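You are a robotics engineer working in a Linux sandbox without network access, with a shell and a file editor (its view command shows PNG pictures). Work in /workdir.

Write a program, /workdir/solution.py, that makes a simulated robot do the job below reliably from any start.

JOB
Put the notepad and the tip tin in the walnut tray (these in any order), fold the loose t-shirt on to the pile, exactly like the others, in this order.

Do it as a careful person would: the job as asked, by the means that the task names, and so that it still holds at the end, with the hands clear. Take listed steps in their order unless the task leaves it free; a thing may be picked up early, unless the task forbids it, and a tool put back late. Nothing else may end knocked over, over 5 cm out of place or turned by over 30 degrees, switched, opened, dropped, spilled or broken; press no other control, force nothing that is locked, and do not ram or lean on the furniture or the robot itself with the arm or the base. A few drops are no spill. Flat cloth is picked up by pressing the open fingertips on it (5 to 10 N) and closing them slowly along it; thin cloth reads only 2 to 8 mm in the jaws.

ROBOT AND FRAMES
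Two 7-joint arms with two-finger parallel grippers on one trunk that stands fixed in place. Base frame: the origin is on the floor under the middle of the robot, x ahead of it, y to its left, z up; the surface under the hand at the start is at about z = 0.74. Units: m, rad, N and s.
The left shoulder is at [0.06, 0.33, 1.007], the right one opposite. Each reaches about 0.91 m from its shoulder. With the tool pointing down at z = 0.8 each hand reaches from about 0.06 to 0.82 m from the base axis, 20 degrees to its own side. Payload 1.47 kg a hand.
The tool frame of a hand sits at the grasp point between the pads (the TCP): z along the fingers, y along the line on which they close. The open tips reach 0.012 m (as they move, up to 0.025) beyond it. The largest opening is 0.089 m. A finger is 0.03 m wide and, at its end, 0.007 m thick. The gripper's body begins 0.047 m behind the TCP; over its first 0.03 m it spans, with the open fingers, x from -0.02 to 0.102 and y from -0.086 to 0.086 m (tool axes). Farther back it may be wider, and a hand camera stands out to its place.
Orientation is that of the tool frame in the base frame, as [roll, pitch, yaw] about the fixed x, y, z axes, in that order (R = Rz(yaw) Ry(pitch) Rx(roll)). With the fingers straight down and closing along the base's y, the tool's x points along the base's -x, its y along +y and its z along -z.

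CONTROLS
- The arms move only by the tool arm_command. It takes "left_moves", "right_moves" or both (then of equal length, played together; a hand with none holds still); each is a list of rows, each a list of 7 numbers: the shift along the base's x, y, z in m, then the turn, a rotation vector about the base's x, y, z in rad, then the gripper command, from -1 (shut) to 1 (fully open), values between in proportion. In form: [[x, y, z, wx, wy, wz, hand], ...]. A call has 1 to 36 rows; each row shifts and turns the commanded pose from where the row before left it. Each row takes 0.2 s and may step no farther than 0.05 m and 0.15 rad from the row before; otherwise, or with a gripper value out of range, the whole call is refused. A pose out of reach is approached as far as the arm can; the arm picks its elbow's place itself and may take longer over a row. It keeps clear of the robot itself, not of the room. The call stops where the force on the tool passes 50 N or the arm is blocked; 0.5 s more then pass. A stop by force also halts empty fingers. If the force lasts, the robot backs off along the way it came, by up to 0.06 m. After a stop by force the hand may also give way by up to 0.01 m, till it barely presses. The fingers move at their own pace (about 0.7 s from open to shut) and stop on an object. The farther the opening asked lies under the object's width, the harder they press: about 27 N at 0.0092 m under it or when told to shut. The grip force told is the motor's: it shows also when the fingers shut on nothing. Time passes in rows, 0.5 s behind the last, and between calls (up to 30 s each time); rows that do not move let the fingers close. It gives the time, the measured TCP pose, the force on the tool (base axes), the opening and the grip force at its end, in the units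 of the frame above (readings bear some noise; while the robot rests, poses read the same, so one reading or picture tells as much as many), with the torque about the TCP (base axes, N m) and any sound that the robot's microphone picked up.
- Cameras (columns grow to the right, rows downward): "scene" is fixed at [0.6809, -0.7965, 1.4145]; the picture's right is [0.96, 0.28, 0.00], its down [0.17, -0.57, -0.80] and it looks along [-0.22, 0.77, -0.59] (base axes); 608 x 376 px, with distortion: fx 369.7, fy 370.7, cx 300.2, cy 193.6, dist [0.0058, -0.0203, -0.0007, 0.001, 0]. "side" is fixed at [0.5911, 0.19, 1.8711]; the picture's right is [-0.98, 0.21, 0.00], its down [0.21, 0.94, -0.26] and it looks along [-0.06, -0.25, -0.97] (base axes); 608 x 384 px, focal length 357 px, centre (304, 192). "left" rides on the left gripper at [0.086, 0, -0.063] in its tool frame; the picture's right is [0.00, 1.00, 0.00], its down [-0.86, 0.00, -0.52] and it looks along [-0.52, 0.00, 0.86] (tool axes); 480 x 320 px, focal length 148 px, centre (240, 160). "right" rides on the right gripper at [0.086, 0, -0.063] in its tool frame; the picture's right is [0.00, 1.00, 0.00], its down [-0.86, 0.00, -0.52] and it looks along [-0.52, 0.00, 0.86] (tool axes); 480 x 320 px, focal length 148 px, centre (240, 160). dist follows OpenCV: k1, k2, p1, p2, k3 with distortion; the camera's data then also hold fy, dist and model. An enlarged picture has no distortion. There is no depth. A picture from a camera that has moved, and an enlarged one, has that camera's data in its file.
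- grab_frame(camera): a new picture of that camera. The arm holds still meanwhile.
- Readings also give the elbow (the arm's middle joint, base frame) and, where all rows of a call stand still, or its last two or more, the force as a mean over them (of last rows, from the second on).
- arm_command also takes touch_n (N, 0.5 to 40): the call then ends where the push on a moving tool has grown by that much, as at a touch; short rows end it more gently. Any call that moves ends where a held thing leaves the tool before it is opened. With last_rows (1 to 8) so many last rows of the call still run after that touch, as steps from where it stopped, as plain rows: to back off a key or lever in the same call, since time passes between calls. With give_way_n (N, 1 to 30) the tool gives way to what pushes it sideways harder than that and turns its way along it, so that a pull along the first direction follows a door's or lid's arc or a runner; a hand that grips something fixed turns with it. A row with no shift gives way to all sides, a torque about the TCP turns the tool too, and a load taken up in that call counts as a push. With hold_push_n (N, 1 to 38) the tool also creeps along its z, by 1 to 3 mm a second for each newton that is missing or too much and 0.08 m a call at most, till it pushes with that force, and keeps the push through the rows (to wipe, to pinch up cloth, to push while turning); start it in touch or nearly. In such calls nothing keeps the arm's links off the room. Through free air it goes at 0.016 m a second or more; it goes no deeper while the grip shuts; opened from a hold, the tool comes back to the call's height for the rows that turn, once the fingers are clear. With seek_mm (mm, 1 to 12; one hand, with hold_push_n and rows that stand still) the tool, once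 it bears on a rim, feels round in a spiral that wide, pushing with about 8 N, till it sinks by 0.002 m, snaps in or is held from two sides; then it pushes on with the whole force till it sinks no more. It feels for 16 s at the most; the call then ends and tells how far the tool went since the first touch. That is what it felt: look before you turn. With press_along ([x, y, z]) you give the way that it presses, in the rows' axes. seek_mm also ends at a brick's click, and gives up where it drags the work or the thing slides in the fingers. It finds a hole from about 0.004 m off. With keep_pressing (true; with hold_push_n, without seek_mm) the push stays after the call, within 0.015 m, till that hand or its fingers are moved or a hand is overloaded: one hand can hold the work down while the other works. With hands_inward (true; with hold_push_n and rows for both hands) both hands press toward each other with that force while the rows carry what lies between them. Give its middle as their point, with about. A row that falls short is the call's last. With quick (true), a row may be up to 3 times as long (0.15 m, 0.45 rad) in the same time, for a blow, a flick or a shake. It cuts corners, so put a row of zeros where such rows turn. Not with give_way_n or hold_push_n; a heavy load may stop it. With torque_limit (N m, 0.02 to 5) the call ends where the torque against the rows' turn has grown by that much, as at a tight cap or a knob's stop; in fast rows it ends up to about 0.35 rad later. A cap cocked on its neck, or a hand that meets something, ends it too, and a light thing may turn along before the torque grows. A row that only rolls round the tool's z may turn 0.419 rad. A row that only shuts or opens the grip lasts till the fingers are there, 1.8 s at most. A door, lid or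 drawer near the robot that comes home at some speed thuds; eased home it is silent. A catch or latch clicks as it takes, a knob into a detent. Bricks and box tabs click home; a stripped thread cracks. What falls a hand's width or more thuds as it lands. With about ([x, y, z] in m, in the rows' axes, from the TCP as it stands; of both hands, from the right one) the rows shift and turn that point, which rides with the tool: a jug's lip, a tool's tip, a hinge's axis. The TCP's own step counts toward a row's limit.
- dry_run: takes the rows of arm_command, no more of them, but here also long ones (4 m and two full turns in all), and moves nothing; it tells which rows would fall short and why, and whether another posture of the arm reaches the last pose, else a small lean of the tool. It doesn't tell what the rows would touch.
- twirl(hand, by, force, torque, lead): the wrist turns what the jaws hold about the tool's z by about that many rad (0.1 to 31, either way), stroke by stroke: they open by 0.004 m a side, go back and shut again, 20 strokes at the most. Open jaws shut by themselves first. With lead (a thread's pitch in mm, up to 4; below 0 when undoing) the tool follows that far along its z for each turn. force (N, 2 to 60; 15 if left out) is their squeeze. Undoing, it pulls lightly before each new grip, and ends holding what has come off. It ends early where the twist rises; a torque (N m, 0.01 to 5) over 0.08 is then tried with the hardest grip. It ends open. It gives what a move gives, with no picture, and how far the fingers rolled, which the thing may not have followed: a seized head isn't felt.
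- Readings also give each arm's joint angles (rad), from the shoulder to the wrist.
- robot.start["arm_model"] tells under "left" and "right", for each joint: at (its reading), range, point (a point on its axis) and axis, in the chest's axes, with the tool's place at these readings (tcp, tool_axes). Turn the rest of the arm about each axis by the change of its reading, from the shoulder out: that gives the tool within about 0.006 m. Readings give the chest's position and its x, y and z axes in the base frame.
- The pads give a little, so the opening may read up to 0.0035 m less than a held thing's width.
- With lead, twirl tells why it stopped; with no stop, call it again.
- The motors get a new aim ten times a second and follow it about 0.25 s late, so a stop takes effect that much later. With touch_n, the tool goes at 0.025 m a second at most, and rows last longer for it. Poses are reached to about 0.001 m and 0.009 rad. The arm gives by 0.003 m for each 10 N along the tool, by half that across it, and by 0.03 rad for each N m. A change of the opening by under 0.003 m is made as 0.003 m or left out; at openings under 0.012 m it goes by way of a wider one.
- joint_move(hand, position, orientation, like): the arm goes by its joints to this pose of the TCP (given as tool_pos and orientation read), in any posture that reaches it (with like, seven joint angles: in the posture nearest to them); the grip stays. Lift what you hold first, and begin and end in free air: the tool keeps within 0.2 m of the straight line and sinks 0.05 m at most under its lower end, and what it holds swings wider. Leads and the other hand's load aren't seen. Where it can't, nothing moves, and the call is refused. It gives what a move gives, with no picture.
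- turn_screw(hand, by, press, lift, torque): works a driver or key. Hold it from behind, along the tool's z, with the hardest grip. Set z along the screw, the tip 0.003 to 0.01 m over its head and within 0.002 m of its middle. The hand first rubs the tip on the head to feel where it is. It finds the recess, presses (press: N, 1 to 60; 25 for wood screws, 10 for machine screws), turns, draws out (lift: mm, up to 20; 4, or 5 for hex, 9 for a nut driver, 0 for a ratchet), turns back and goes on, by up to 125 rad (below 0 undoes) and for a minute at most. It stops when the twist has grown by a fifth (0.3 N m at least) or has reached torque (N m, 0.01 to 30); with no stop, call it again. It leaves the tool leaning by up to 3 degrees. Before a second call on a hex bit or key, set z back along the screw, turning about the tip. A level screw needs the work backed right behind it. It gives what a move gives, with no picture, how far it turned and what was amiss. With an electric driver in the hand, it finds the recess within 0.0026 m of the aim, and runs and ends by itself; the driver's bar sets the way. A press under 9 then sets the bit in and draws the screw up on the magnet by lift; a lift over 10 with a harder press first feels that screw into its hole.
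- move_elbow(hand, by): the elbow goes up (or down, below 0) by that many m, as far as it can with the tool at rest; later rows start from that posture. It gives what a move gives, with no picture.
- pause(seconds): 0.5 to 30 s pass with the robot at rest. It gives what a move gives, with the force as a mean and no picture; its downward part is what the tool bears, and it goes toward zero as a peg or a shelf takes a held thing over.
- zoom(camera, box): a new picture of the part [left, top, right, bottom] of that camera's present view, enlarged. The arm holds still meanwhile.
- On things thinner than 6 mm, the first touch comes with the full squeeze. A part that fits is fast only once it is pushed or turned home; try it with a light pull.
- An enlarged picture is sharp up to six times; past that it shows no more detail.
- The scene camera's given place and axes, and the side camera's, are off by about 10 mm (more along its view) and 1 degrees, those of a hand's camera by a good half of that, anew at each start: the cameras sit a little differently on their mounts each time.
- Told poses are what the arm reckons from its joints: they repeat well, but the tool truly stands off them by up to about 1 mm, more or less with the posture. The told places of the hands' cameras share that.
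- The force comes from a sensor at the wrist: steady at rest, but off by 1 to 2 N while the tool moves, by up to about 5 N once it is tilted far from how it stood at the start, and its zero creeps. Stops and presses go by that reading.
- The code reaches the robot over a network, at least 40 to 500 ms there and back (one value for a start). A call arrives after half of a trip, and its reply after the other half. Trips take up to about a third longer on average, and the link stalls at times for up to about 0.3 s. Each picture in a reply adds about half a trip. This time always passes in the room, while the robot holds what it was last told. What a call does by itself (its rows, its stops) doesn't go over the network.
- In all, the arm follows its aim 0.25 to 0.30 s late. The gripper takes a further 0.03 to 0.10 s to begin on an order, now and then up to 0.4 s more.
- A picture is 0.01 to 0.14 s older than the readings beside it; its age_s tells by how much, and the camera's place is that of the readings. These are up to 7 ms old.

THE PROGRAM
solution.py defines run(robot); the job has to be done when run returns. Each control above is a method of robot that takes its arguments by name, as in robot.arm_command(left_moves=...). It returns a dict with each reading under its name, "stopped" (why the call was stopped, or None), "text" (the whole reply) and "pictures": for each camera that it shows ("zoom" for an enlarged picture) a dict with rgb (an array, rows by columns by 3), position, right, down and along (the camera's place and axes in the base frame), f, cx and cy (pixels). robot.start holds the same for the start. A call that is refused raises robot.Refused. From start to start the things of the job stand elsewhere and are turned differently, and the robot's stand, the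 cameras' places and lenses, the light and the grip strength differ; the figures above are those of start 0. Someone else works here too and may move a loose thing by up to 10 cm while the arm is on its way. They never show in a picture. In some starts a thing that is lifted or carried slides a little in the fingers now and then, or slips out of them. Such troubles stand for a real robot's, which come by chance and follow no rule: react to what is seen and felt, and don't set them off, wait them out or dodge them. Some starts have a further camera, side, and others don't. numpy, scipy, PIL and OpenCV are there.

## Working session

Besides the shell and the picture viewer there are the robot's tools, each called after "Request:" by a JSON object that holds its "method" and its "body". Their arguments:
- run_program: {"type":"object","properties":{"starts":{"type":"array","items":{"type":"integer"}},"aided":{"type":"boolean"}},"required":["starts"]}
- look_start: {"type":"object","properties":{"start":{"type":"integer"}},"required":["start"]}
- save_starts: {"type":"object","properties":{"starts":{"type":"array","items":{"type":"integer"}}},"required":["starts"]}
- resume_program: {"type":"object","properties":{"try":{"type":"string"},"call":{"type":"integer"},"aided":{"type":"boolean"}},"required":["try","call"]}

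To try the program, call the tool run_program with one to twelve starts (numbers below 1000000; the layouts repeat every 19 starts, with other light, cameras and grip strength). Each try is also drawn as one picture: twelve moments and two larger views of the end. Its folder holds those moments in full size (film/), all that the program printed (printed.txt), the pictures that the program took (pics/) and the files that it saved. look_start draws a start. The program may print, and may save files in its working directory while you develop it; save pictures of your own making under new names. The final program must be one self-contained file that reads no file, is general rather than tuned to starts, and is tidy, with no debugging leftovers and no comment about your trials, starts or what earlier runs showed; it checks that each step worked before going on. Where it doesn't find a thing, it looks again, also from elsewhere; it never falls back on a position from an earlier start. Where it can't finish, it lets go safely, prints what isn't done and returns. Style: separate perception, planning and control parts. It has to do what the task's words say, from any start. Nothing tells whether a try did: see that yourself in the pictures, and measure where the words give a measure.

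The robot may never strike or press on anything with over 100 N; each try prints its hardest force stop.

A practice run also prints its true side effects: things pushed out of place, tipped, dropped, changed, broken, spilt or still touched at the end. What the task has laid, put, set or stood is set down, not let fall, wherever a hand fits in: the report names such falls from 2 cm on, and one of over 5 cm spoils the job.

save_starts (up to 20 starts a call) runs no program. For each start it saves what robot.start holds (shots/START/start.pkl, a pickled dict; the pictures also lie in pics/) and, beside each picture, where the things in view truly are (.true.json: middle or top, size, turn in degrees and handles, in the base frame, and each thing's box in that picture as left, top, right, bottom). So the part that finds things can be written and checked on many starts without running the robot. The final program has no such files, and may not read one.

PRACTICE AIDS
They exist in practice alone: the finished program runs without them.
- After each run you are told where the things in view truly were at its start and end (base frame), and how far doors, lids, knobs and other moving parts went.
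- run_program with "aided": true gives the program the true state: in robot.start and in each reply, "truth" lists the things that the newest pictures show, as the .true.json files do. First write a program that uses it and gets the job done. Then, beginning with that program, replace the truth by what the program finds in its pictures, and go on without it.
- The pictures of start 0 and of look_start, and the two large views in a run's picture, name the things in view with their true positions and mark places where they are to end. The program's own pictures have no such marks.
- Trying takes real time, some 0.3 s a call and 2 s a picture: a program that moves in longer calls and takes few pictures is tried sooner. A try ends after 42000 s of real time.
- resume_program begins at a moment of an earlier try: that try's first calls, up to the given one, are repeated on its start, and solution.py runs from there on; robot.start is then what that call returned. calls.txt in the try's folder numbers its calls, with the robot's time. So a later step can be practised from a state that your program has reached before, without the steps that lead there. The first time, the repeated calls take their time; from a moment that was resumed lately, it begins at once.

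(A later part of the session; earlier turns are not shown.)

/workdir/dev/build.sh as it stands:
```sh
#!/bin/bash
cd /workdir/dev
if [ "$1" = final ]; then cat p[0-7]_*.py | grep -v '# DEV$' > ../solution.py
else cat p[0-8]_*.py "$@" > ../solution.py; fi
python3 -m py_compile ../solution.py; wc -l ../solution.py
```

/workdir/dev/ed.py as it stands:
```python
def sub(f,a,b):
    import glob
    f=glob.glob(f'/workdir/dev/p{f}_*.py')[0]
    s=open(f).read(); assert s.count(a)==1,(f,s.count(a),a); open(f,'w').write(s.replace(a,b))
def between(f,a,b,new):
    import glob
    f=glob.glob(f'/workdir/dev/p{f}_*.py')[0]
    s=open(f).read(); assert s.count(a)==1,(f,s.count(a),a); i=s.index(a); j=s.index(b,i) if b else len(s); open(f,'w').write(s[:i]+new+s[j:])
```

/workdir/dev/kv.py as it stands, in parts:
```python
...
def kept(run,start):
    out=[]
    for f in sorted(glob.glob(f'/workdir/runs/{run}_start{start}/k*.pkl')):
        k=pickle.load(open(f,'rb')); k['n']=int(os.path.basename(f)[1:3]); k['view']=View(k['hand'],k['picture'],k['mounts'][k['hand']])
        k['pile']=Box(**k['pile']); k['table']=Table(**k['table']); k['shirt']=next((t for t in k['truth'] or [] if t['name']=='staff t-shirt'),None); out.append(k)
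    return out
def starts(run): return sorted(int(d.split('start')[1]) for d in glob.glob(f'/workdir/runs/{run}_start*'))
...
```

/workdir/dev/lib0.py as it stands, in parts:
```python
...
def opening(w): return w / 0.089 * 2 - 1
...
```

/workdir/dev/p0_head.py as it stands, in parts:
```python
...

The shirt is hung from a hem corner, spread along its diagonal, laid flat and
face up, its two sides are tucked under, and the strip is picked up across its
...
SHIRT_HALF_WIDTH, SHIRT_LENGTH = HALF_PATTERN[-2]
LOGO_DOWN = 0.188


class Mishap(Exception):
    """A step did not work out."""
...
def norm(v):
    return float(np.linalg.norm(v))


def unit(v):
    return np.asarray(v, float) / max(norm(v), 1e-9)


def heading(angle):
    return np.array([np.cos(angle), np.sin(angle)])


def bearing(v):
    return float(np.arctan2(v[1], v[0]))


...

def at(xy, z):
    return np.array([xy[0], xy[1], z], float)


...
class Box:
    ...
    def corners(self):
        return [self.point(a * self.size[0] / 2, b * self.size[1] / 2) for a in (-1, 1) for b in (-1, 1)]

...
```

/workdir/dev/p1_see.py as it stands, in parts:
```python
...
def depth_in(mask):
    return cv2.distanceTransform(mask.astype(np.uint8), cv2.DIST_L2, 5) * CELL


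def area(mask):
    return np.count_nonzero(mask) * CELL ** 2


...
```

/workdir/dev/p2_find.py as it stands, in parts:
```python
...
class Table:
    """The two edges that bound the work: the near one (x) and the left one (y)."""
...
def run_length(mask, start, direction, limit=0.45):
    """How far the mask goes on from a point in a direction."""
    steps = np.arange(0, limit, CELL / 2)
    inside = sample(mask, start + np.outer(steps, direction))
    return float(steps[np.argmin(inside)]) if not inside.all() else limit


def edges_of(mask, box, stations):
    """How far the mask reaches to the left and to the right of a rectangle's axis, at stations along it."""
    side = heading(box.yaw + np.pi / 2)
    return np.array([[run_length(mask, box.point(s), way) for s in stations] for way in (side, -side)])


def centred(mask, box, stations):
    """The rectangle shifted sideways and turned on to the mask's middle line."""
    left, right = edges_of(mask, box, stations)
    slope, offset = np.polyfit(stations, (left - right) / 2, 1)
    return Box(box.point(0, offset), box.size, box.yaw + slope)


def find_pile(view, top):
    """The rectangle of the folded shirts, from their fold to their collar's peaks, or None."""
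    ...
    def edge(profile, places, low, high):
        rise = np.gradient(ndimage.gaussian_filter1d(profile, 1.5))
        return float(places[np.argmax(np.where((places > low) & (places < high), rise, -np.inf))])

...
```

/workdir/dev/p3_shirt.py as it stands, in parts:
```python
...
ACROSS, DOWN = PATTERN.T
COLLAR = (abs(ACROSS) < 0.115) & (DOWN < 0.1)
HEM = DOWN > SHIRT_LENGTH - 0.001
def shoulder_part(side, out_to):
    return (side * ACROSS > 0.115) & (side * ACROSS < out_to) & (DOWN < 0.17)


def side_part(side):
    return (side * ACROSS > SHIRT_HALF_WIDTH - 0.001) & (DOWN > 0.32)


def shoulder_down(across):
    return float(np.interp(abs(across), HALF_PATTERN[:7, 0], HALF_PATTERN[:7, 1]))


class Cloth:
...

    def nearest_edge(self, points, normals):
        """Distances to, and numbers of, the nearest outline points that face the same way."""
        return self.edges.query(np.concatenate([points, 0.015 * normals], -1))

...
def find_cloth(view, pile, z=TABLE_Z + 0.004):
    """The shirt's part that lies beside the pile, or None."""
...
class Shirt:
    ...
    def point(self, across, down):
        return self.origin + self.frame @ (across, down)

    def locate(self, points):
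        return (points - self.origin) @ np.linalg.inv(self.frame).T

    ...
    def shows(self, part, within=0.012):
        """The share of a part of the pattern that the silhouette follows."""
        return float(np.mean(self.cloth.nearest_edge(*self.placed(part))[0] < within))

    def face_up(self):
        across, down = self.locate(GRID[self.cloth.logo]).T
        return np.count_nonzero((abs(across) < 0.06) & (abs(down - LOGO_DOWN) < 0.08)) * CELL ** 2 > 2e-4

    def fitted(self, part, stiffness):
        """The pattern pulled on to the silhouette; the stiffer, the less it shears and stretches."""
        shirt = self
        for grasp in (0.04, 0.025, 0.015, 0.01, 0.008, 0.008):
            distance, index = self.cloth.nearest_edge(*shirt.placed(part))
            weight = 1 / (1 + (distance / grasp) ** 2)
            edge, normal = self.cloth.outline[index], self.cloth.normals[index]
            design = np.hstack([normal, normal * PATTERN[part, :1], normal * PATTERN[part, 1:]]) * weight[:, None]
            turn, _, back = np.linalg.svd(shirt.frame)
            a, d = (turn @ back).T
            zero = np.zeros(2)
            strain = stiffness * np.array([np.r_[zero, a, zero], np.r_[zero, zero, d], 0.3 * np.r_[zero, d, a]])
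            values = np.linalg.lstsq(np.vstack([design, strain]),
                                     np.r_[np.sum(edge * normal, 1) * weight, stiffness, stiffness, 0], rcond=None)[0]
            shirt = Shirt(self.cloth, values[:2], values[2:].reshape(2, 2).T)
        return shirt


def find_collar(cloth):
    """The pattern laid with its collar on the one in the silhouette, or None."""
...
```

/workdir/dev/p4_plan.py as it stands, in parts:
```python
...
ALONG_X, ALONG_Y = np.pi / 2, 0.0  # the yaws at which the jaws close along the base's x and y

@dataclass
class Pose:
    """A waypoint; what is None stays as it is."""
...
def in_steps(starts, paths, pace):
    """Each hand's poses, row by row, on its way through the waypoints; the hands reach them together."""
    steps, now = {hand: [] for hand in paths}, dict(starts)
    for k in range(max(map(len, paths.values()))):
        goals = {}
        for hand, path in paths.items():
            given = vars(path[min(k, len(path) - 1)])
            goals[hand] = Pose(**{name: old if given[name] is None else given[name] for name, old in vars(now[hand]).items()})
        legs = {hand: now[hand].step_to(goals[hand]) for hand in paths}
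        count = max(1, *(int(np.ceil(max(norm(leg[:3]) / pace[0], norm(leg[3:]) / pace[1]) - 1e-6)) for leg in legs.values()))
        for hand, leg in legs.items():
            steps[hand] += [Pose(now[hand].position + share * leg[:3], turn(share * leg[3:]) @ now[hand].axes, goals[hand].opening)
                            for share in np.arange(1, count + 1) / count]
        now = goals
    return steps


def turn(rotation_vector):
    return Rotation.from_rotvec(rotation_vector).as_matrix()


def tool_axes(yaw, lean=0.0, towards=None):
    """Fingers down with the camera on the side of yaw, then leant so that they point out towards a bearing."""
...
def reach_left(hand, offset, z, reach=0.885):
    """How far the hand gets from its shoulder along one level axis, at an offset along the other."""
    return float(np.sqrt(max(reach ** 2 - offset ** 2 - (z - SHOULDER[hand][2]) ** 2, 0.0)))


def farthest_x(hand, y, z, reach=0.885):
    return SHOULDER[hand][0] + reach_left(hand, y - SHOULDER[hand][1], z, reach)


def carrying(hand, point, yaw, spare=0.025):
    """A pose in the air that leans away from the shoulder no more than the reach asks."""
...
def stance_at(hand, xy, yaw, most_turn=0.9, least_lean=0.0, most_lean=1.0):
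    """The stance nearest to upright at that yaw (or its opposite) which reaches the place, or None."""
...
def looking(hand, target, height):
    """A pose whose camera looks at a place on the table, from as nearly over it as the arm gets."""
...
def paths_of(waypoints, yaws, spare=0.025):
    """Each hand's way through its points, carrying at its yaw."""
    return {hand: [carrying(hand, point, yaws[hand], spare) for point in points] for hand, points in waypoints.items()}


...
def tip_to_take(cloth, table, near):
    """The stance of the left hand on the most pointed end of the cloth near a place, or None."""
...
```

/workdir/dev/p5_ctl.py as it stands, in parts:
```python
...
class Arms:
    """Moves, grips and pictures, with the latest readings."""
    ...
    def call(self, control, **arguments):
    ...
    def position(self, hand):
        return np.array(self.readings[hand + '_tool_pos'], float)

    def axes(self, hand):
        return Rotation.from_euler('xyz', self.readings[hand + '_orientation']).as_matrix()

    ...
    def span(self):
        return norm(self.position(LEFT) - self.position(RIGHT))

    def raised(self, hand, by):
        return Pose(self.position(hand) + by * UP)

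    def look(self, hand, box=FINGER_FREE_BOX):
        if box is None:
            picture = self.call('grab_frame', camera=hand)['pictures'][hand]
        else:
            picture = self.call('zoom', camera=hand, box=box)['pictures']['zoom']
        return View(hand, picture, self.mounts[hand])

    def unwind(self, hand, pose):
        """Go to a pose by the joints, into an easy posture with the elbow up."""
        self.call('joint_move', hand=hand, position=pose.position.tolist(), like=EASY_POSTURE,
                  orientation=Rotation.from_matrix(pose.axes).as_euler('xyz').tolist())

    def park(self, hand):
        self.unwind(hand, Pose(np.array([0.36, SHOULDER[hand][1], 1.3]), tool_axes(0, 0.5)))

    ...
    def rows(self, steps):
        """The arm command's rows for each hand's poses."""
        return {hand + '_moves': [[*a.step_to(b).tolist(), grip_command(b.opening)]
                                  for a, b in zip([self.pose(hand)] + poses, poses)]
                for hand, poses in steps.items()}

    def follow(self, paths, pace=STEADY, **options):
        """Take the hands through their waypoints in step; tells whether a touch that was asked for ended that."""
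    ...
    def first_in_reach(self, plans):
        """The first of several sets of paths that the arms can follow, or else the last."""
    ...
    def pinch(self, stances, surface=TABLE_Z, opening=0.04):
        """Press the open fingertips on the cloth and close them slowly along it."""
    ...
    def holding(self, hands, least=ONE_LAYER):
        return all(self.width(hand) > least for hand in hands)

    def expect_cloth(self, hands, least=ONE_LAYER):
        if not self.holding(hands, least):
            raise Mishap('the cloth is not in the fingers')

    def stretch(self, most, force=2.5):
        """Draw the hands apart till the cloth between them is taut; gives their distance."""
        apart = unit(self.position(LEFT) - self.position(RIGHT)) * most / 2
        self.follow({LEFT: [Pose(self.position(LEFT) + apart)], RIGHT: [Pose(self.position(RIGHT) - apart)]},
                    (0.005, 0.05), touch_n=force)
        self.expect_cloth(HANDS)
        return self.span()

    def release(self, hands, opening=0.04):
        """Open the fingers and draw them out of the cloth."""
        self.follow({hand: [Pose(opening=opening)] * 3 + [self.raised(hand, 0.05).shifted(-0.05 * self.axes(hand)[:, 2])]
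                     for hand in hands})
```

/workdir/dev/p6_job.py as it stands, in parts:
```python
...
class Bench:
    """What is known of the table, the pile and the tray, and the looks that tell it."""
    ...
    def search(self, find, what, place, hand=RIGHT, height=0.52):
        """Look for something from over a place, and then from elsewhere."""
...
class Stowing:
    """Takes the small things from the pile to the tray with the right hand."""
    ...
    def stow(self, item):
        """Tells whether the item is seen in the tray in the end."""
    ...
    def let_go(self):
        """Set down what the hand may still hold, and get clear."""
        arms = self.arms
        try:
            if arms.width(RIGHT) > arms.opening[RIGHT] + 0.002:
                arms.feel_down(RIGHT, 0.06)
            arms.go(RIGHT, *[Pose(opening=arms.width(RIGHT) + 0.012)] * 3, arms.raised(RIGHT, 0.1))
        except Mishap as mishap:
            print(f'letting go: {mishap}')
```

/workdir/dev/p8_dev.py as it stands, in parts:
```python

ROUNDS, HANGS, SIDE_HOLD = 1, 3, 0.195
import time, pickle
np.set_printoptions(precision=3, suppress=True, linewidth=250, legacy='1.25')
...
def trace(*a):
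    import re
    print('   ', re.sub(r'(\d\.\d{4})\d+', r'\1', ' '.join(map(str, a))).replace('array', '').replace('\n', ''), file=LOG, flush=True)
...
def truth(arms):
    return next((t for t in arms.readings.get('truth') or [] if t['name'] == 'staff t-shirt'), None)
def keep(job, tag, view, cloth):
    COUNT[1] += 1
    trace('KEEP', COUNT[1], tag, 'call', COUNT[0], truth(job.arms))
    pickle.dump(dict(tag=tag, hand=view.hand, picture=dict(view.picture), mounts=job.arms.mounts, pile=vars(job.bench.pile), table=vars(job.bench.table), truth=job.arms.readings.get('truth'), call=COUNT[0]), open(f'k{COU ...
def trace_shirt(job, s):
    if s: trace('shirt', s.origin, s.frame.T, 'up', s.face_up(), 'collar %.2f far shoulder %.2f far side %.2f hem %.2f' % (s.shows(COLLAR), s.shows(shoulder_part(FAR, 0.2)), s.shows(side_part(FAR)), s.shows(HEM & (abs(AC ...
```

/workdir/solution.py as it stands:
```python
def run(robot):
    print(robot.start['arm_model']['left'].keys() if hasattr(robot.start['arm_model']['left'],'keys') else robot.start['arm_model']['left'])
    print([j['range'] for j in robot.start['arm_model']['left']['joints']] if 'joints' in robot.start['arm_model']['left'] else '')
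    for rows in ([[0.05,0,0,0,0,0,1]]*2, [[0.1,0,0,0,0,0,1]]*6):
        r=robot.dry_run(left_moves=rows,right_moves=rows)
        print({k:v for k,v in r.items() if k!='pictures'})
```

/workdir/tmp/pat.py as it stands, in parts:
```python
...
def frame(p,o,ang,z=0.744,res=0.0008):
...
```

```bash
cd /workdir/dev; cat > p7_fold.py <<'E'
# ----------------------------------------------------------------------------
# The job: the shirt
# ----------------------------------------------------------------------------

FOLD_WIDTH = 0.278
CROSS_FOLD = 0.365  # from the collar's peaks
FOLD_BEYOND_PINCH = 0.01
SHOULDER_HOLD = 0.19  # from the shirt's middle
LAY_Z = TABLE_Z + 0.043
# A tuck lifts the fold's line inward till the flap hangs free, and lays it back over the flap: (inward, height).
TUCK_PATH = ((0.06, 0.175), (0.24, 0.27), (0.17, 0.135), (0.04, 0.055), (-0.015, 0.043))


class ShirtWork:
    """What spreading and folding share: the free part of the table, to the left of the pile, and the look at it."""

    def __init__(self, arms, bench):
        self.arms, self.bench = arms, bench

    @property
    def near(self):
        return self.bench.table.near

    @property
    def beside(self):
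        """The y at which the free part of the table begins."""
        return max(corner[1] for corner in self.bench.pile.corners()) - 0.005

    def see(self):
        """The cloth as seen from over the free part of the table, or None; the right hand waits over the pile."""
        arms, pile = self.arms, self.bench.pile
        poses = {LEFT: looking(LEFT, (self.near + 0.3, self.beside + 0.38), 0.6), RIGHT: looking(RIGHT, pile.centre, 0.5)}
        arms.follow({hand: [pose] for hand, pose in poses.items()}, FREE)
        for hand, pose in poses.items():
            arms.unwind(hand, pose)
        view = arms.look(LEFT)
        cloth = find_cloth(view, pile)
        keep(self, 'see', view, cloth)  # DEV
        return cloth

    def let_go(self):
        """Lower what the hands hold to the free part of the table, and open them."""
        arms, places = self.arms, {RIGHT: self.beside + 0.1, LEFT: self.beside + 0.45}
        shut = [hand for hand in HANDS if arms.opening[hand] == 0]
        try:
            if any(arms.position(hand)[2] > TABLE_Z + 0.1 for hand in shut):
                arms.follow({hand: [carrying(hand, (self.near + 0.2, places[hand], z), ALONG_X)
                                    for z in (max(arms.position(hand)[2], 1.0), LAY_Z + 0.03)] for hand in shut})
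        except Mishap as mishap:
            print(f'letting go: {mishap}')
        try:
            if shut:
                arms.release(shut, 0.06)
        except Mishap as mishap:
            print(f'letting go: {mishap}')


class Spreading(ShirtWork):
    """Brings the shirt to lie flat and face up, with its hem to the left."""

    def spread(self, attempt):
        self.take_corner(attempt)
        self.lay_by_side(self.hold_side())
        cloth = self.see()
        shirt = cloth and find_body(cloth)
        trace_shirt(self, shirt)  # DEV
        if not (shirt and shirt.lies_flat()):
            raise Mishap('it does not lie flat')
        return shirt

    def take_corner(self, attempt):
        """Get a hem corner into the left hand: a tip of the heap, or later what hangs lowest from a sleeve."""
        cloth = self.see()
        if cloth is None or area(cloth.mask) < 0.02:
            cloth = self.draw_off_pile()
        elif attempt == 0:
            return self.take_tip(cloth.centre + (0, 0.3))
        shirt = find_collar(cloth)
        if shirt or attempt % 2:
            self.take_tip(shirt.point((FAR if shirt.face_up() else NEAR) * 0.3, 0.1) if shirt else cloth.right_end())
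            cloth = self.lay_in_line()
        self.take_tip(cloth.right_end())

    def draw_off_pile(self):
        arms, bench = self.arms, self.bench
        for ahead in (-0.1, -0.04, 0.02):
            arms.pinch({LEFT: stance_at(LEFT, bench.pile.point(ahead, 0.07), ALONG_Y)}, bench.pile_top + 0.03)
            if arms.holding([LEFT]):
                return self.lay_in_line()
            arms.release([LEFT])
        raise Mishap('it is neither beside the pile nor to be lifted from it')

    def lay_in_line(self):
        """Lay out what the left hand holds and let go of it; gives the cloth as it then lies."""
        self.draw_line(ALONG_X)
        self.arms.go(LEFT, carrying(LEFT, at(self.arms.position(LEFT), LAY_Z + 0.02), ALONG_X))
        self.arms.release([LEFT], 0.06)
        cloth = self.see()
        if cloth is None:
            raise Mishap('it is not to be seen')
        return cloth

    def take_tip(self, near):
        """Pinch a pointed end of the cloth near a place with the left hand."""
        arms, bench = self.arms, self.bench
        for _ in range(3):
            cloth = bench.search(lambda view: find_cloth(view, bench.pile, TABLE_Z + 0.008), 'it',
                                 (self.near + 0.27, np.clip(near[1] - 0.2, self.beside + 0.2, 0.65)), LEFT, 0.48)
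            stance = tip_to_take(cloth, bench.table, near)
            trace('tip', near, stance)  # DEV
            arms.pinch({LEFT: stance}, opening=0.045)
            if arms.holding([LEFT]):
                return
            arms.release([LEFT])
        raise Mishap('no end of it could be pinched')

    def draw_line(self, yaw):
        """Hang the shirt from the left hand, and draw it out so that its lowest end trails on the table."""
        arms, x, y = self.arms, self.near + 0.2, min(self.beside + 0.06, 0.11)
        lift = [carrying(LEFT, point, yaw) for point in ((x, y + 0.2, 1.3), (x, y + 0.08, 1.62), (x, y, 1.57))]
        arms.follow({LEFT: [arms.raised(LEFT, 0.09)] + lift, RIGHT: [looking(RIGHT, self.bench.pile.centre, 0.5)]}, BRISK)
        arms.go(LEFT, carrying(LEFT, (x, y + 0.3, 1.37), yaw), carrying(LEFT, (x, y + 0.66, 1.13), yaw))
        arms.expect_cloth([LEFT])

    def take_far_end(self):
        """Pinch the trailing end with the right hand."""
        arms, bench = self.arms, self.bench
        for _ in range(3):
            arms.go(RIGHT, looking(RIGHT, (self.near + 0.24, min(self.beside + 0.12, 0.18)), 0.45), pace=FREE)
            view = arms.look(RIGHT)
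            cloth = find_cloth(view, bench.pile, TABLE_Z + 0.01)
            keep(self, 'line', view, cloth)  # DEV
            inner = GRID[(depth_in(cloth.mask) > 0.016) & (GRID[..., 0] > self.near + 0.03)] if cloth else []
            if not len(inner):
                break
            arms.pinch({RIGHT: stance_at(RIGHT, inner[np.argmin(inner[:, 1])], ALONG_X)}, opening=0.055)
            if arms.holding([RIGHT]):
                return
            arms.release([RIGHT])
        raise Mishap('its far end could not be pinched')

    def lay_diagonal(self, yaw):
        """Stretch the shirt between both hands and lay it away from the robot; the right hand lets go."""
        arms, yaws = self.arms, {LEFT: yaw, RIGHT: ALONG_X}
        shoulder_reach = SHOULDER[RIGHT][1] + reach_left(RIGHT, self.near, TABLE_Z + 0.04, 0.83)
        y = min(self.beside + 0.03, shoulder_reach - 0.35, self.bench.table.left - 0.92)
        z, end = (LAY_Z + 0.015, self.near + 0.47) if y > self.beside else (LAY_Z + 0.045, self.near + 0.41)
        end = min(end, farthest_x(RIGHT, y, z), farthest_x(LEFT, y + 0.78, z))
        x, gap = max(end - 0.45, 0.2), min(arms.span() + 0.03, 0.7)
        lift = paths_of({RIGHT: [(x + 0.06, y + 0.03, 1.25)], LEFT: [(x + 0.06, y + 0.03 + gap, 1.25)]}, yaws, 0.07)
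        arms.follow({RIGHT: [arms.raised(RIGHT, 0.06)] + lift[RIGHT], LEFT: [Pose()] + lift[LEFT]}, BRISK)
        length = arms.stretch(0.85 - gap) - 0.015
        trace('diagonal', length, y, end)  # DEV
        arms.follow(arms.first_in_reach(
            paths_of({RIGHT: [(x, y, 1.2), (far, y, z)], LEFT: [(x, y + length, 1.2), (far, y + length, z)]}, yaws)
            for far in end - np.arange(0, 0.07, 0.015)))
        cuff = arms.position(RIGHT)[:2]
        arms.release([RIGHT], 0.06)
        return cuff

    def hold_side(self):
        """With a hem corner in the left hand, get that side's shoulder into the right; gives the yaws to carry at."""
        arms, yaw = self.arms, ALONG_X
        for _ in range(HANGS):
            self.draw_line(yaw)
            self.take_far_end()
            cuff = self.lay_diagonal(yaw)
            arms.go(RIGHT, looking(RIGHT, cuff + (-0.22, 0.27), 0.5), pace=FREE)
            view = arms.look(RIGHT)
            cloth = find_cloth(view, self.bench.pile)
            shirt = cloth and find_collar(cloth)
            keep(self, 'diag', view, cloth)  # DEV
            if shirt: trace('left at', shirt.locate(arms.position(LEFT)[:2]), 'shoulder', shirt.shows(shoulder_part(NEAR, 0.2)), 'logo', shirt.logo_share(), 'yaw', yaw)  # DEV
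            if shirt and shirt.locate(arms.position(LEFT)[:2])[1] < SHIRT_LENGTH - 0.2:
                raise Mishap('the left hand has no hem corner')
            if not (shirt and shirt.logo_share() > 0.7 and shirt.locate(arms.position(LEFT)[:2])[0] > 0.12):
                yaw = -yaw
            elif shirt.shows(shoulder_part(NEAR, 0.2)) > 0.7:
                stance = stance_at(RIGHT, shirt.shoulder(NEAR * SHOULDER_HOLD, 0.02), bearing(shirt.down))
                trace('shoulder', stance)  # DEV
                arms.pinch({RIGHT: stance})
                if arms.holding([RIGHT]):
                    return {RIGHT: ALONG_X + stance.yaw - bearing(shirt.down), LEFT: yaw + 0.6}
                arms.release([RIGHT])
        raise Mishap('it does not open out')

    def lay_by_side(self, yaws):
        """Hang the shirt by one side and draw it down towards the robot, so that it lies flat."""
        arms, x, y = self.arms, self.near + 0.25, self.beside + 0.1
        gap = min(arms.span() - 0.04, 0.54)
        lift = paths_of({RIGHT: [(x, y, 1.3)], LEFT: [(x, y + gap, 1.35)]}, yaws, 0.05)
        arms.follow({hand: [arms.raised(hand, 0.06)] + lift[hand] for hand in HANDS}, BRISK)
        length = arms.stretch(0.66 - gap) - 0.012
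        farthest = min(self.near + 0.54, farthest_x(RIGHT, y, 1.25), farthest_x(LEFT, y + length, 1.3))
        trace('side', length, farthest)  # DEV
        arms.follow(arms.first_in_reach(paths_of(side_lay(start, y, length), yaws)
                                        for start in farthest - np.arange(0, 0.1, 0.015)))
        arms.expect_cloth(HANDS)
        arms.release(HANDS)


class Folding(ShirtWork):
    """Tucks the flat shirt's sides under and lays the strip, doubled, on the pile."""

    def fold(self, shirt):
        cloth = self.tuck(shirt, NEAR)
        shirt = cloth and find_body(cloth)
        trace_shirt(self, shirt)  # DEV
        if not (shirt and shirt.lies_flat()):
            raise Mishap('the first tuck spoilt it')
        cloth = self.tuck(shirt, FAR)
        shirt = cloth and find_collar(cloth)
        strip = shirt and Strip.of(shirt)
        if strip: trace('strip', strip.axis, strip.length, strip.sides(np.arange(0.04, 0.62, 0.08)))  # DEV
        if not (strip and strip.is_even()):
            raise Mishap('the second tuck spoilt it')
        self.lay_on_pile(self.hold_across(self.within_reach(shirt, strip)))

    def tuck(self, shirt, side):
        """Fold one side under along the shirt's length; gives the cloth as it then lies."""
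        arms, mask = self.arms, shirt.cloth.mask
        folds = np.array([FOLD_WIDTH, FOLD_WIDTH - 0.012]) / 2
        if side == FAR:
            made = np.array([run_length(mask, shirt.point(0, down), shirt.across) for down in (0.1, 0.62)])
            trace('near fold', made)  # DEV
            folds += np.clip(0.7 * (folds - made), -0.015, 0.015)
        top, bottom = side * (folds - FOLD_BEYOND_PINCH)
        places = {RIGHT: shirt.shoulder(top, 0.022), LEFT: shirt.hem(bottom, 0.022)}
        stances = {hand: stance_at(hand, places[hand], bearing(shirt.down)) for hand in HANDS}
        trace('tuck', top, bottom, stances)  # DEV
        arms.pinch(stances)
        arms.follow({hand: [arms.raised(hand, 0.03)] for hand in HANDS})
        arms.expect_cloth(HANDS)
        line = places[LEFT] - places[RIGHT]
        extra = arms.stretch(0.04, 1.5) - 0.006 - norm(line)
        places = {hand: places[hand] + sign * extra / 2 * unit(line) for hand, sign in ((LEFT, 1), (RIGHT, -1))}
        inward = side * heading(bearing(line) - np.pi / 2)
        arms.follow(paths_of({hand: [at(places[hand] + s * inward, TABLE_Z + z) for s, z in TUCK_PATH] for hand in HANDS},
                             {hand: stances[hand].yaw for hand in HANDS}))
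        arms.expect_cloth(HANDS)
        arms.release(HANDS)
        return self.see()

    def within_reach(self, shirt, strip):
        """Draw the strip by its shoulders towards the pile, if the right hand doesn't get to its middle."""
        arms = self.arms
        shift = next((s for s in np.arange(0, 0.35, 0.02) if cross_stances(strip, s)), 0)
        trace('shift', shift)  # DEV
        if shift == 0:
            return strip
        by, z = np.array([0, shift + 0.03]), self.bench.pile_top + 0.048
        places = {LEFT: shirt.point(-0.11, 0.05), RIGHT: shirt.point(0.11, 0.05)}
        stances = {hand: stance_at(hand, place, bearing(shirt.down) - np.pi / 2) for hand, place in places.items()}
        arms.pinch(stances)
        arms.follow(paths_of({hand: [at(place - (0, 0.01), z), at(place - by, z)] for hand, place in places.items()},
                             {hand: stances[hand].yaw for hand in HANDS}))
        arms.release(HANDS)
        cloth = self.see()
        if cloth is None:
            raise Mishap('it is not to be seen')
        return Strip(cloth, Box(strip.axis.point(-0.28) - by, strip.axis.size, strip.axis.yaw), strip.length)

    def hold_across(self, strip):
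        """Pinch the strip at both ends of the cross fold's line, through the flaps under it."""
        arms, stances = self.arms, cross_stances(strip)
        trace('cross', stances)  # DEV
        if stances is None:
            raise Mishap('its middle is out of reach')
        keep(self, 'before', arms.look(RIGHT), None)  # DEV
        empty = HANDS
        for _ in range(4):
            arms.pinch({hand: stances[hand] for hand in empty}, TABLE_Z + 0.003, 0.05)
            arms.follow({hand: [arms.raised(hand, 0.015)] for hand in empty})
            empty = [hand for hand in HANDS if not arms.holding([hand], TWO_LAYERS)]
            if not empty:
                return CrossHold(stances, norm(stances[LEFT].xy - stances[RIGHT].xy))
            arms.release(empty, 0.05)
        raise Mishap('the flaps could not be pinched')

    def lay_on_pile(self, hold):
        """Lift the strip so that it hangs doubled, turn it, and lay it on the pile from the far end."""
        arms, pile, top = self.arms, self.bench.pile, self.bench.pile_top
        middle, angle = (hold.stances[LEFT].xy + hold.stances[RIGHT].xy) / 2, hold.angle
        arms.follow(hold.paths([(at(middle, TABLE_Z + 0.11), angle, 0), (at(middle - (0, 0.05), 1.05), angle + 0.1, CROSS_TILT / 2),
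                                (at(middle - (0, 0.13), top + 0.41), angle + 0.5, CROSS_TILT)]))
        hold.gap = arms.stretch(0.05, 1.5) - 0.008
        sweep(self, hold, at(middle - (0, 0.13), top + 0.41), angle + 0.5)  # DEV
        arms.expect_cloth(HANDS, TWO_LAYERS)
        plans = (hold.paths(pile_lay(pile, top, middle, out)) for out in np.arange(0.205, 0.12, -0.012))
        paths = arms.first_in_reach(plans)
        trace('gap', hold.gap, 'out', (paths[LEFT][1].position + paths[RIGHT][1].position) / 2 - at(pile.centre, top), paths[LEFT][1].axes[:, 2], paths[RIGHT][1].axes[:, 2])  # DEV
        arms.follow({hand: path[:2] for hand, path in paths.items()})
        snap(self)  # DEV
        arms.expect_cloth(HANDS, TWO_LAYERS)
        arms.follow({hand: path[2:] for hand, path in paths.items()})
        arms.release(HANDS)
        self.see()
        keep(self, 'after', arms.look(RIGHT), None)  # DEV


def fold_shirt(arms, bench):
    """Tells whether the shirt lies neatly on the pile in the end."""
    spreading, folding = Spreading(arms, bench), Folding(arms, bench)
    for attempt in range(ROUNDS):
        try:
            folding.fold(spreading.spread(attempt))
            return True
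        except Mishap as mishap:
            print(f't-shirt: {mishap}')
            trace('MISHAP', mishap)  # DEV
            folding.let_go()
    return False


def run(robot):
    arms = Arms(robot)
    variant(robot)  # DEV
    undone = [f'the {TIN.name} in the tray', f'the {NOTEPAD.name} in the tray', 'the t-shirt folded on the pile']
    try:
        bench = Bench(arms)
        trace(bench.pile, bench.table)  # DEV
        stowing = Stowing(arms, bench)
        for item in (TIN, NOTEPAD):
            if stowing.stow(item):
                undone.remove(f'the {item.name} in the tray')
        bench.find_pile()
        if fold_shirt(arms, bench):
            undone.pop()
    except Mishap as mishap:
        print(mishap)
    print('Not done: ' + ', '.join(undone) if undone else 'Done.')


E
cat > ../tmp/ed2.py <<'E'
import sys; sys.path.insert(0,'/workdir/dev')
from ed import *
sub(0,"LOGO_DOWN = 0.188\n","LOGO_DOWN, LOGO_AREA = 0.188, 0.0022\nNEAR, FAR = 1, -1  # the sides of a shirt that lies with its hem to the left\n")
sub(3,'''    def nearest_edge(self''','''    def right_end(self):
        return self.outline[np.argmin(self.outline[:, 1])]

    def nearest_edge(self''')
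between(3,'    def face_up(self):','    def fitted(','''    def logo_share(self):
        """How much of the print on the chest shows."""
        across, down = self.locate(GRID[self.cloth.logo]).T
        return np.count_nonzero((abs(across) < 0.06) & (abs(down - LOGO_DOWN) < 0.08)) * CELL ** 2 / LOGO_AREA

    def face_up(self):
        return self.logo_share() > 0.1

    def lies_flat(self):
        """Whether the print, the far side and the hem are where the pattern has them."""
        return (self.logo_share() > 0.7 and abs(norm(self.frame[:, 1]) - 1) < 0.03 and self.shows(side_part(FAR)) > 0.7
                and self.shows(HEM & (ACROSS > -0.2) & (ACROSS < 0.08)) > 0.85)

    def shoulder(self, across, inset):
        """A place just inside the shoulder's edge."""
        inside = self.point(across, shoulder_down(across) + 0.04)
        return inside - (np.clip(run_length(self.cloth.mask, inside, -self.down), 0.025, 0.05) - inset) * self.down

    def hem(self, across, inset):
        """A place just inside the hem."""
        inside = self.point(across, SHIRT_LENGTH - 0.08)
        return inside + (run_length(self.cloth.mask, inside, self.down) - inset) * self.down

''')
s=open('/workdir/dev/p3_shirt.py').read().rstrip()+'''


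def find_body(cloth):
    """The pattern fitted to the collar, the far side and the hem, or None."""
    shirt = find_collar(cloth)
    return shirt and shirt.fitted(COLLAR | shoulder_part(FAR, 0.2) | side_part(FAR) | HEM, 1.0)


class Strip:
    """The shirt with both sides tucked under; its axis is centred on the middle of the hem and faces that way."""

    def __init__(self, cloth, rough, length):
        self.mask, self.length = cloth.mask, length
        box = centred(self.mask, rough, np.linspace(-0.2, 0.24, 12))
        self.axis = Box(box.point(run_length(self.mask, box.centre, heading(box.yaw))), box.size, box.yaw)

    @staticmethod
    def of(shirt):
        strip = Strip(shirt.cloth, Box(shirt.point(0, 0.36), (SHIRT_LENGTH, PILE_SIZE[1]), bearing(shirt.down)), 0)
        strip.length, strip.collar_off = (strip.axis.centre - shirt.origin) @ turn(strip.axis.yaw * UP)[:2, :2]
        return strip

    def sides(self, from_hem):
        """How far the near and the far side lie from the axis, at these distances from the hem."""
        return edges_of(self.mask, self.axis, -np.asarray(from_hem))

    def is_even(self):
        sides = self.sides(np.arange(0.04, 0.62, 0.02))
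        return (abs(self.length - SHIRT_LENGTH) < 0.025 and abs(self.collar_off) < 0.025
                and 0.11 < sides.min() and sides.max() < 0.155)


'''
open('/workdir/dev/p3_shirt.py','w').write(s)
sub(4,'''def turn(rotation_vector):
    return Rotation.from_rotvec(rotation_vector).as_matrix()
''','')
sub(4,'    return steps\n\n\n\n','    return steps\n\n') if '    return steps\n\n\n\n' in open('/workdir/dev/p4_plan.py').read() else None
sub(0,'def at(xy, z):','''def turn(rotation_vector):
    return Rotation.from_rotvec(rotation_vector).as_matrix()


def at(xy, z):''')
sub(4,'@dataclass\nclass CrossHold:','''def side_lay(start, y, length):
    """Both hands' points for laying down, towards the robot, the shirt that hangs by its side."""
    # (how far in from the start, the right hand's height, how much nearer and higher the left one is)
    steps = ((0.015, 0.55, 0, 0.05), (0.015, 0.43, 0, 0.05), (0.21, 0.23, 0.02, 0.04), (0.44, 0.053, 0.04, 0.015),
             (0.47, 0.043, 0.045, 0))
    return {RIGHT: [(start - back, y, TABLE_Z + z) for back, z, _, _ in steps],
            LEFT: [(start - back - dx, y + length, TABLE_Z + z + dz) for back, z, dx, dz in steps]}


def cross_stances(strip, shift=0.0):
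    """Where the hands pinch the strip across its middle if it lay that much farther right, or None."""
    to_fold, yaw = strip.length - CROSS_FOLD, strip.axis.yaw - np.pi / 2
    (near,), (far,) = strip.sides([to_fold])
    left = stance_at(LEFT, strip.axis.point(-to_fold, CROSS_INSET - far) - (0, shift), yaw, 0.5, 0, 0.45)
    right = left and stance_at(RIGHT, strip.axis.point(-to_fold, near - CROSS_INSET) - (0, shift), yaw, 0.5,
                               left.lean + 0.25, left.lean + 0.5)
    return right and {LEFT: left, RIGHT: right}


def pile_lay(pile, top, start, out):
    """The steps that bring the doubled strip over the pile's far end (two) and lay it towards the robot."""
    angle = pile.yaw + np.pi / 2
    steps = ((pile.point(out), 0.39), (pile.point(min(out, 0.185)), 0.35), (pile.point(-0.11), 0.08), (pile.point(-0.17), 0.045))
    return ([(at((start + pile.point(0.1)) / 2 - (0, 0.07), top + 0.41), angle - 0.2, CROSS_TILT)]
            + [(at(xy, top + z), angle, CROSS_TILT if z > 0.1 else CROSS_TILT * (z - 0.045) / 0.07) for xy, z in steps])


@dataclass
class CrossHold:''')
sub(8,"ROUNDS, HANGS, SIDE_HOLD = 1, 3, 0.195\n","ROUNDS, HANGS, CROSS_INSET, CROSS_TILT = 2, 4, 0.045, 0.3\n")
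open('/workdir/dev/p8_dev.py','a').write('''
PILES={0:(.45,-.175),1:(.509,-.306),2:(.565,-.29),3:(.62,-.256),4:(.505,-.294),5:(.397,-.263),6:(.515,-.289),7:(.515,-.204),8:(.62,-.17),9:(.448,-.211),10:(.457,-.308),11:(.46,-.275),12:(.413,-.241),13:(.409,-.299),14:(.509,.013),15:(.414,-.197),16:(.462,-.286),17:(.42,.038),18:(.504,-.234)}
VAR={0:(.035,.4),10:(.035,.2),18:(.05,0),7:(.05,.25),1:(.06,0),2:(.05,.25),3:(.035,.3),5:(.06,.25),8:(.05,.4),14:(.035,.6),17:(.045,.3),13:(.07,.1)}
def variant(robot):
    global CROSS_INSET, CROSS_TILT
    p=[t for t in robot.start.get('truth') or [] if t['name']=='folded red t-shirt']
    if not p: return
    lay=min(PILES,key=lambda k:norm(np.subtract(PILES[k],p[0]['centre'][:2])))
    CROSS_INSET, CROSS_TILT = VAR.get(lay,(CROSS_INSET, CROSS_TILT)); trace('VARIANT',lay,CROSS_INSET,CROSS_TILT)
def snap(job):
    job.arms.call('grab_frame',camera='scene'); trace('SNAP call',COUNT[0],truth(job.arms))
def sweep(job,hold,middle,angle):
    for tilt in (0.0,0.5,CROSS_TILT):
        job.arms.follow(hold.paths([(middle,angle,tilt)])); trace('tilt',tilt); snap(job)
''')
sub(8,"'up', s.face_up()","'logo', s.logo_share(), 'flat', s.lies_flat()")
E
python3 ../tmp/ed2.py; ./build.sh; cat > ../tmp/g1.py <<'E'
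exec(open('/workdir/dev/kv.py').read().split("if __name__")[0])
for s in starts('014'):
    for k in kept('014',s):
        if k['tag'] not in('see','diag') or k['n']<3: continue
        c=find_cloth(k['view'],k['pile']); sh=c and find_collar(c)
        if not sh: print(s,k['n'],k['tag'],'-'); continue
        b=find_body(c); st=Strip.of(sh)
        print(s,k['n'],k['tag'],'logo %.2f'%sh.logo_share(),'shoulder %.2f'%sh.shows(shoulder_part(NEAR,0.2)),'flat',b.lies_flat(),'even',st.is_even(),'%.3f %.3f'%(st.length,st.collar_off))
E
python3 ../tmp/g1.py
```

```text
1432 ../solution.py
0 4 diag logo 1.61 shoulder 1.00 flat False even False 0.457 0.039
0 6 diag logo 1.53 shoulder 1.00 flat False even False 0.449 0.050
0 7 see logo 1.63 shoulder 1.00 flat True even False 0.667 -0.074
0 8 see logo 1.65 shoulder 0.40 flat True even False 0.666 -0.103
0 9 see logo 1.67 shoulder 0.40 flat False even True 0.681 0.017
0 11 see -
1 4 diag -
1 6 diag -
1 8 diag logo 0.00 shoulder 0.20 flat False even False 0.657 -0.005
3 4 diag logo 1.52 shoulder 0.87 flat False even False 0.474 0.031
3 6 diag logo 1.53 shoulder 1.00 flat False even False 0.470 0.039
3 8 diag logo 1.34 shoulder 1.00 flat False even False 0.359 0.175
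3 9 see -
5 4 diag -
5 6 diag logo 0.68 shoulder 1.00 flat False even False 0.399 0.091
5 7 see logo 1.56 shoulder 1.00 flat False even False 0.555 -0.070
5 8 see logo 1.56 shoulder 0.33 flat False even False 0.555 -0.139
7 4 diag -
7 6 diag logo 1.43 shoulder 0.87 flat False even False 0.441 0.039
7 8 diag logo 1.38 shoulder 1.00 flat False even False 0.434 0.105
7 9 see logo 1.52 shoulder 1.00 flat True even False 0.665 -0.075
7 10 see logo 1.52 shoulder 0.27 flat True even False 0.673 -0.111
7 11 see logo 1.52 shoulder 0.27 flat False even True 0.682 0.004
7 13 see -
8 4 diag logo 1.53 shoulder 1.00 flat False even False 0.473 0.050
8 6 diag logo 1.51 shoulder 1.00 flat False even False 0.448 0.060
8 8 diag logo 1.49 shoulder 1.00 flat False even False 0.445 0.086
8 9 see -
10 4 diag -
10 6 diag logo 1.35 shoulder 1.00 flat False even False 0.392 0.156
10 7 see logo 1.63 shoulder 1.00 flat True even False 0.671 -0.071
10 8 see logo 1.60 shoulder 0.27 flat True even False 0.668 -0.119
10 9 see logo 1.65 shoulder 0.40 flat False even True 0.683 -0.000
10 11 see -
14 4 diag logo 1.46 shoulder 1.00 flat False even False 0.440 0.077
14 6 diag -
14 8 diag -
17 4 diag -
17 6 diag -
17 8 diag -
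18 4 diag logo 1.53 shoulder 1.00 flat False even False 0.443 0.055
18 5 see logo 1.47 shoulder 1.00 flat True even False 0.670 -0.080
18 6 see logo 1.42 shoulder 0.33 flat True even False 0.672 -0.117
18 7 see logo 1.54 shoulder 0.27 flat False even True 0.682 0.002
18 9 see logo 1.54 shoulder 0.33 flat False even False 0.640 0.005
18 10 see -
```

```bash
cd /workdir/dev; cat > ../tmp/ed3.py <<'E'
import sys; sys.path.insert(0,'/workdir/dev')
from ed import *
sub(0,"0.188, 0.0022","0.188, 0.0034")
between(7,"            if shirt and shirt.locate(arms.position(LEFT)[:2])[1] <","        raise Mishap('it does not open out')","""            if cloth is None or area(cloth.logo) < 0.7 * LOGO_AREA:
                yaw = -yaw
            elif shirt and shirt.shows(shoulder_part(NEAR, 0.2)) > 0.7:
                if norm(arms.position(LEFT)[:2] - shirt.point(NEAR * SHIRT_HALF_WIDTH, SHIRT_LENGTH)) > 0.16:
                    raise Mishap('the left hand is not at the near hem corner')
                stance = stance_at(RIGHT, shirt.shoulder(NEAR * SHOULDER_HOLD, 0.02), bearing(shirt.down))
                trace('shoulder', stance)  # DEV
                arms.pinch({RIGHT: stance})
                if arms.holding([RIGHT]):
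                    return {RIGHT: ALONG_X + stance.yaw - bearing(shirt.down), LEFT: yaw + 0.6}
                arms.release([RIGHT])
            elif hang == 1:
                yaw = -yaw
""")
sub(7,"for _ in range(HANGS):","for hang in range(HANGS):")
E
python3 ../tmp/ed3.py; cat > ../tmp/air.py <<'E'

def run(robot):
    global CROSS_INSET, CROSS_TILT
    arms=Arms(robot); out=open('air.txt','w')
    for h in (RIGHT,LEFT): arms.park(h)
    def dry(name,paths,pace=(0.25,0.6)):
        st=in_steps({h:arms.pose(h) for h in paths},paths,pace); n=len(st[LEFT])
        try: t=arms.call('dry_run',**arms.rows(st))['text']
        except Mishap as e: t='fall short '+str(e)
        m=re.search(r'short: row (\d+)',t)
        print('  ',name,n,'ok' if 'fall short' not in t else (t.replace('would fall short','').replace('\n',' ')[:200], [st[h][int(m[1])-1].position.round(2).tolist() for h in st] if m else ''),file=out,flush=True)
        return 'fall short' not in t
    for lay,near,yaw in ((7,.28,.05),(10,.23,0),(2,.33,-.03),(3,.374,.12),(8,.376,0),(17,.18,.05),(14,.28,0),(13,.18,.07)):
        b=Bench.__new__(Bench); b.arms=arms; b.pile_top=0.78; b.pile=Box(np.array(PILES[lay]),PILE_SIZE,yaw); b.table=Table(near,PILES[lay][1]+1.1)
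        f=Folding(arms,b); f.see(); print(lay,[np.round(arms.readings[h+'_joint angles'],2).tolist() for h in HANDS],file=out)
        y=f.beside+0.1; far=min(near+0.54,farthest_x(RIGHT,y,1.25),farthest_x(LEFT,y+0.585,1.3))
        for lyaw in (ALONG_X,-ALONG_X):
            yaws={RIGHT:ALONG_X,LEFT:lyaw+0.6}; x=near+0.2; y0=min(f.beside+0.06,0.11)
            yd=min(f.beside+0.03,SHOULDER[RIGHT][1]+reach_left(RIGHT,near,0.78,0.83)-0.35); end=min(near+(0.47 if yd>f.beside else 0.41),farthest_x(RIGHT,yd,0.8),farthest_x(LEFT,yd+0.78,0.8)); xs=max(end-0.45,0.2)
            L=[carrying(LEFT,p,lyaw) for p in ((x,y0+0.2,1.3),(x,y0+0.08,1.62),(x,y0,1.57),(x,y0+0.3,1.37),(x,y0+0.66,1.13),(xs+0.06,yd+0.73,1.25),(xs,yd+0.77,1.2),(end,yd+0.77,0.8))]
            dry(f'line+diag {lyaw:.1f} end {end:.2f}',{LEFT:L})
            for start in far-np.arange(0,0.1,0.015):
                pts=side_lay(start,y,0.585); pts[RIGHT].insert(0,(near+0.25,y,1.3)); pts[LEFT].insert(0,(near+0.25,y+0.585,1.35))
                if dry(f'side {lyaw:.1f} {start-near:.3f}',paths_of(pts,yaws)): break
        for CROSS_INSET,CROSS_TILT in ((0.045,0.3),(0.06,0.0)):
            S=Strip.__new__(Strip); S.length=0.68; S.axis=Box(np.array([min(near+0.23,far-0.3),f.beside+0.7]),PILE_SIZE,np.pi/2+0.05); S.sides=lambda q:np.array([[0.13],[0.13]])
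            shift=next((s for s in np.arange(0,0.35,0.02) if cross_stances(S,s)),None); st=cross_stances(S,shift+(0.03 if shift else 0))
            print('  shift',shift,[(s.xy.round(2),round(s.yaw,2),round(s.lean,2)) for s in st.values()],file=out)
            hold=CrossHold(st,norm(st[LEFT].xy-st[RIGHT].xy)); mid=(st[LEFT].xy+st[RIGHT].xy)/2; a=hold.angle
            for o in np.arange(0.205,0.12,-0.012):
                if dry(f'cross {CROSS_INSET} {CROSS_TILT} {o:.3f}',hold.paths([(at(mid,0.77),a,0),(at(mid-(0,0.05),1.05),a+0.1,CROSS_TILT/2),(at(mid-(0,0.13),1.19),a+0.5,CROSS_TILT)]+pile_lay(b.pile,0.78,mid,o))): break
E
./build.sh ../tmp/air.py
```

```text
1465 ../solution.py
```

Request:
{"method": "run_program", "body": {"starts": [0], "aided": true}}

```text
start 0: the program ran to its end; ended at 56 s after 96 calls; force stops 0; side effects: none; picture: runs/016_start0/film.png
truly, at the start (base frame, m): notepad middle [0.392, -0.128, 0.787], turned -78.0 degrees; walnut tray top [0.76, -0.24, 0.744], turned -90.0 degrees; tip tin middle [0.499, -0.213, 0.797], turned -92.0 degrees; staff t-shirt middle [0.502, 0.355, 0.784], its own corners (two of the hem, then the upper outer ends) [[0.535, 0.293, 0.741], [0.464, 0.491, 0.748], [0.542, 0.425, 0.741], [0.545, 0.385, 0.741]], the middle of its top edge [0.548, 0.444, 0.741], 14% lying open; folded red t-shirt middle [0.45, -0.175, 0.769], turned -91.0 degrees; folded red t-shirt middle [0.456, -0.185, 0.749], turned -94.0 degrees
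truly, at the end (base frame, m): notepad middle [0.392, -0.128, 0.787], turned -78.0 degrees; walnut tray top [0.76, -0.24, 0.744], turned -90.0 degrees; tip tin middle [0.499, -0.213, 0.797], turned -92.0 degrees; staff t-shirt middle [0.502, 0.355, 0.784], its own corners (two of the hem, then the upper outer ends) [[0.535, 0.293, 0.741], [0.464, 0.491, 0.748], [0.542, 0.425, 0.741], [0.545, 0.385, 0.741]], the middle of its top edge [0.548, 0.444, 0.741], 14% lying open; folded red t-shirt middle [0.45, -0.175, 0.769], turned -91.0 degrees; folded red t-shirt middle [0.456, -0.185, 0.749], turned -94.0 degrees
```

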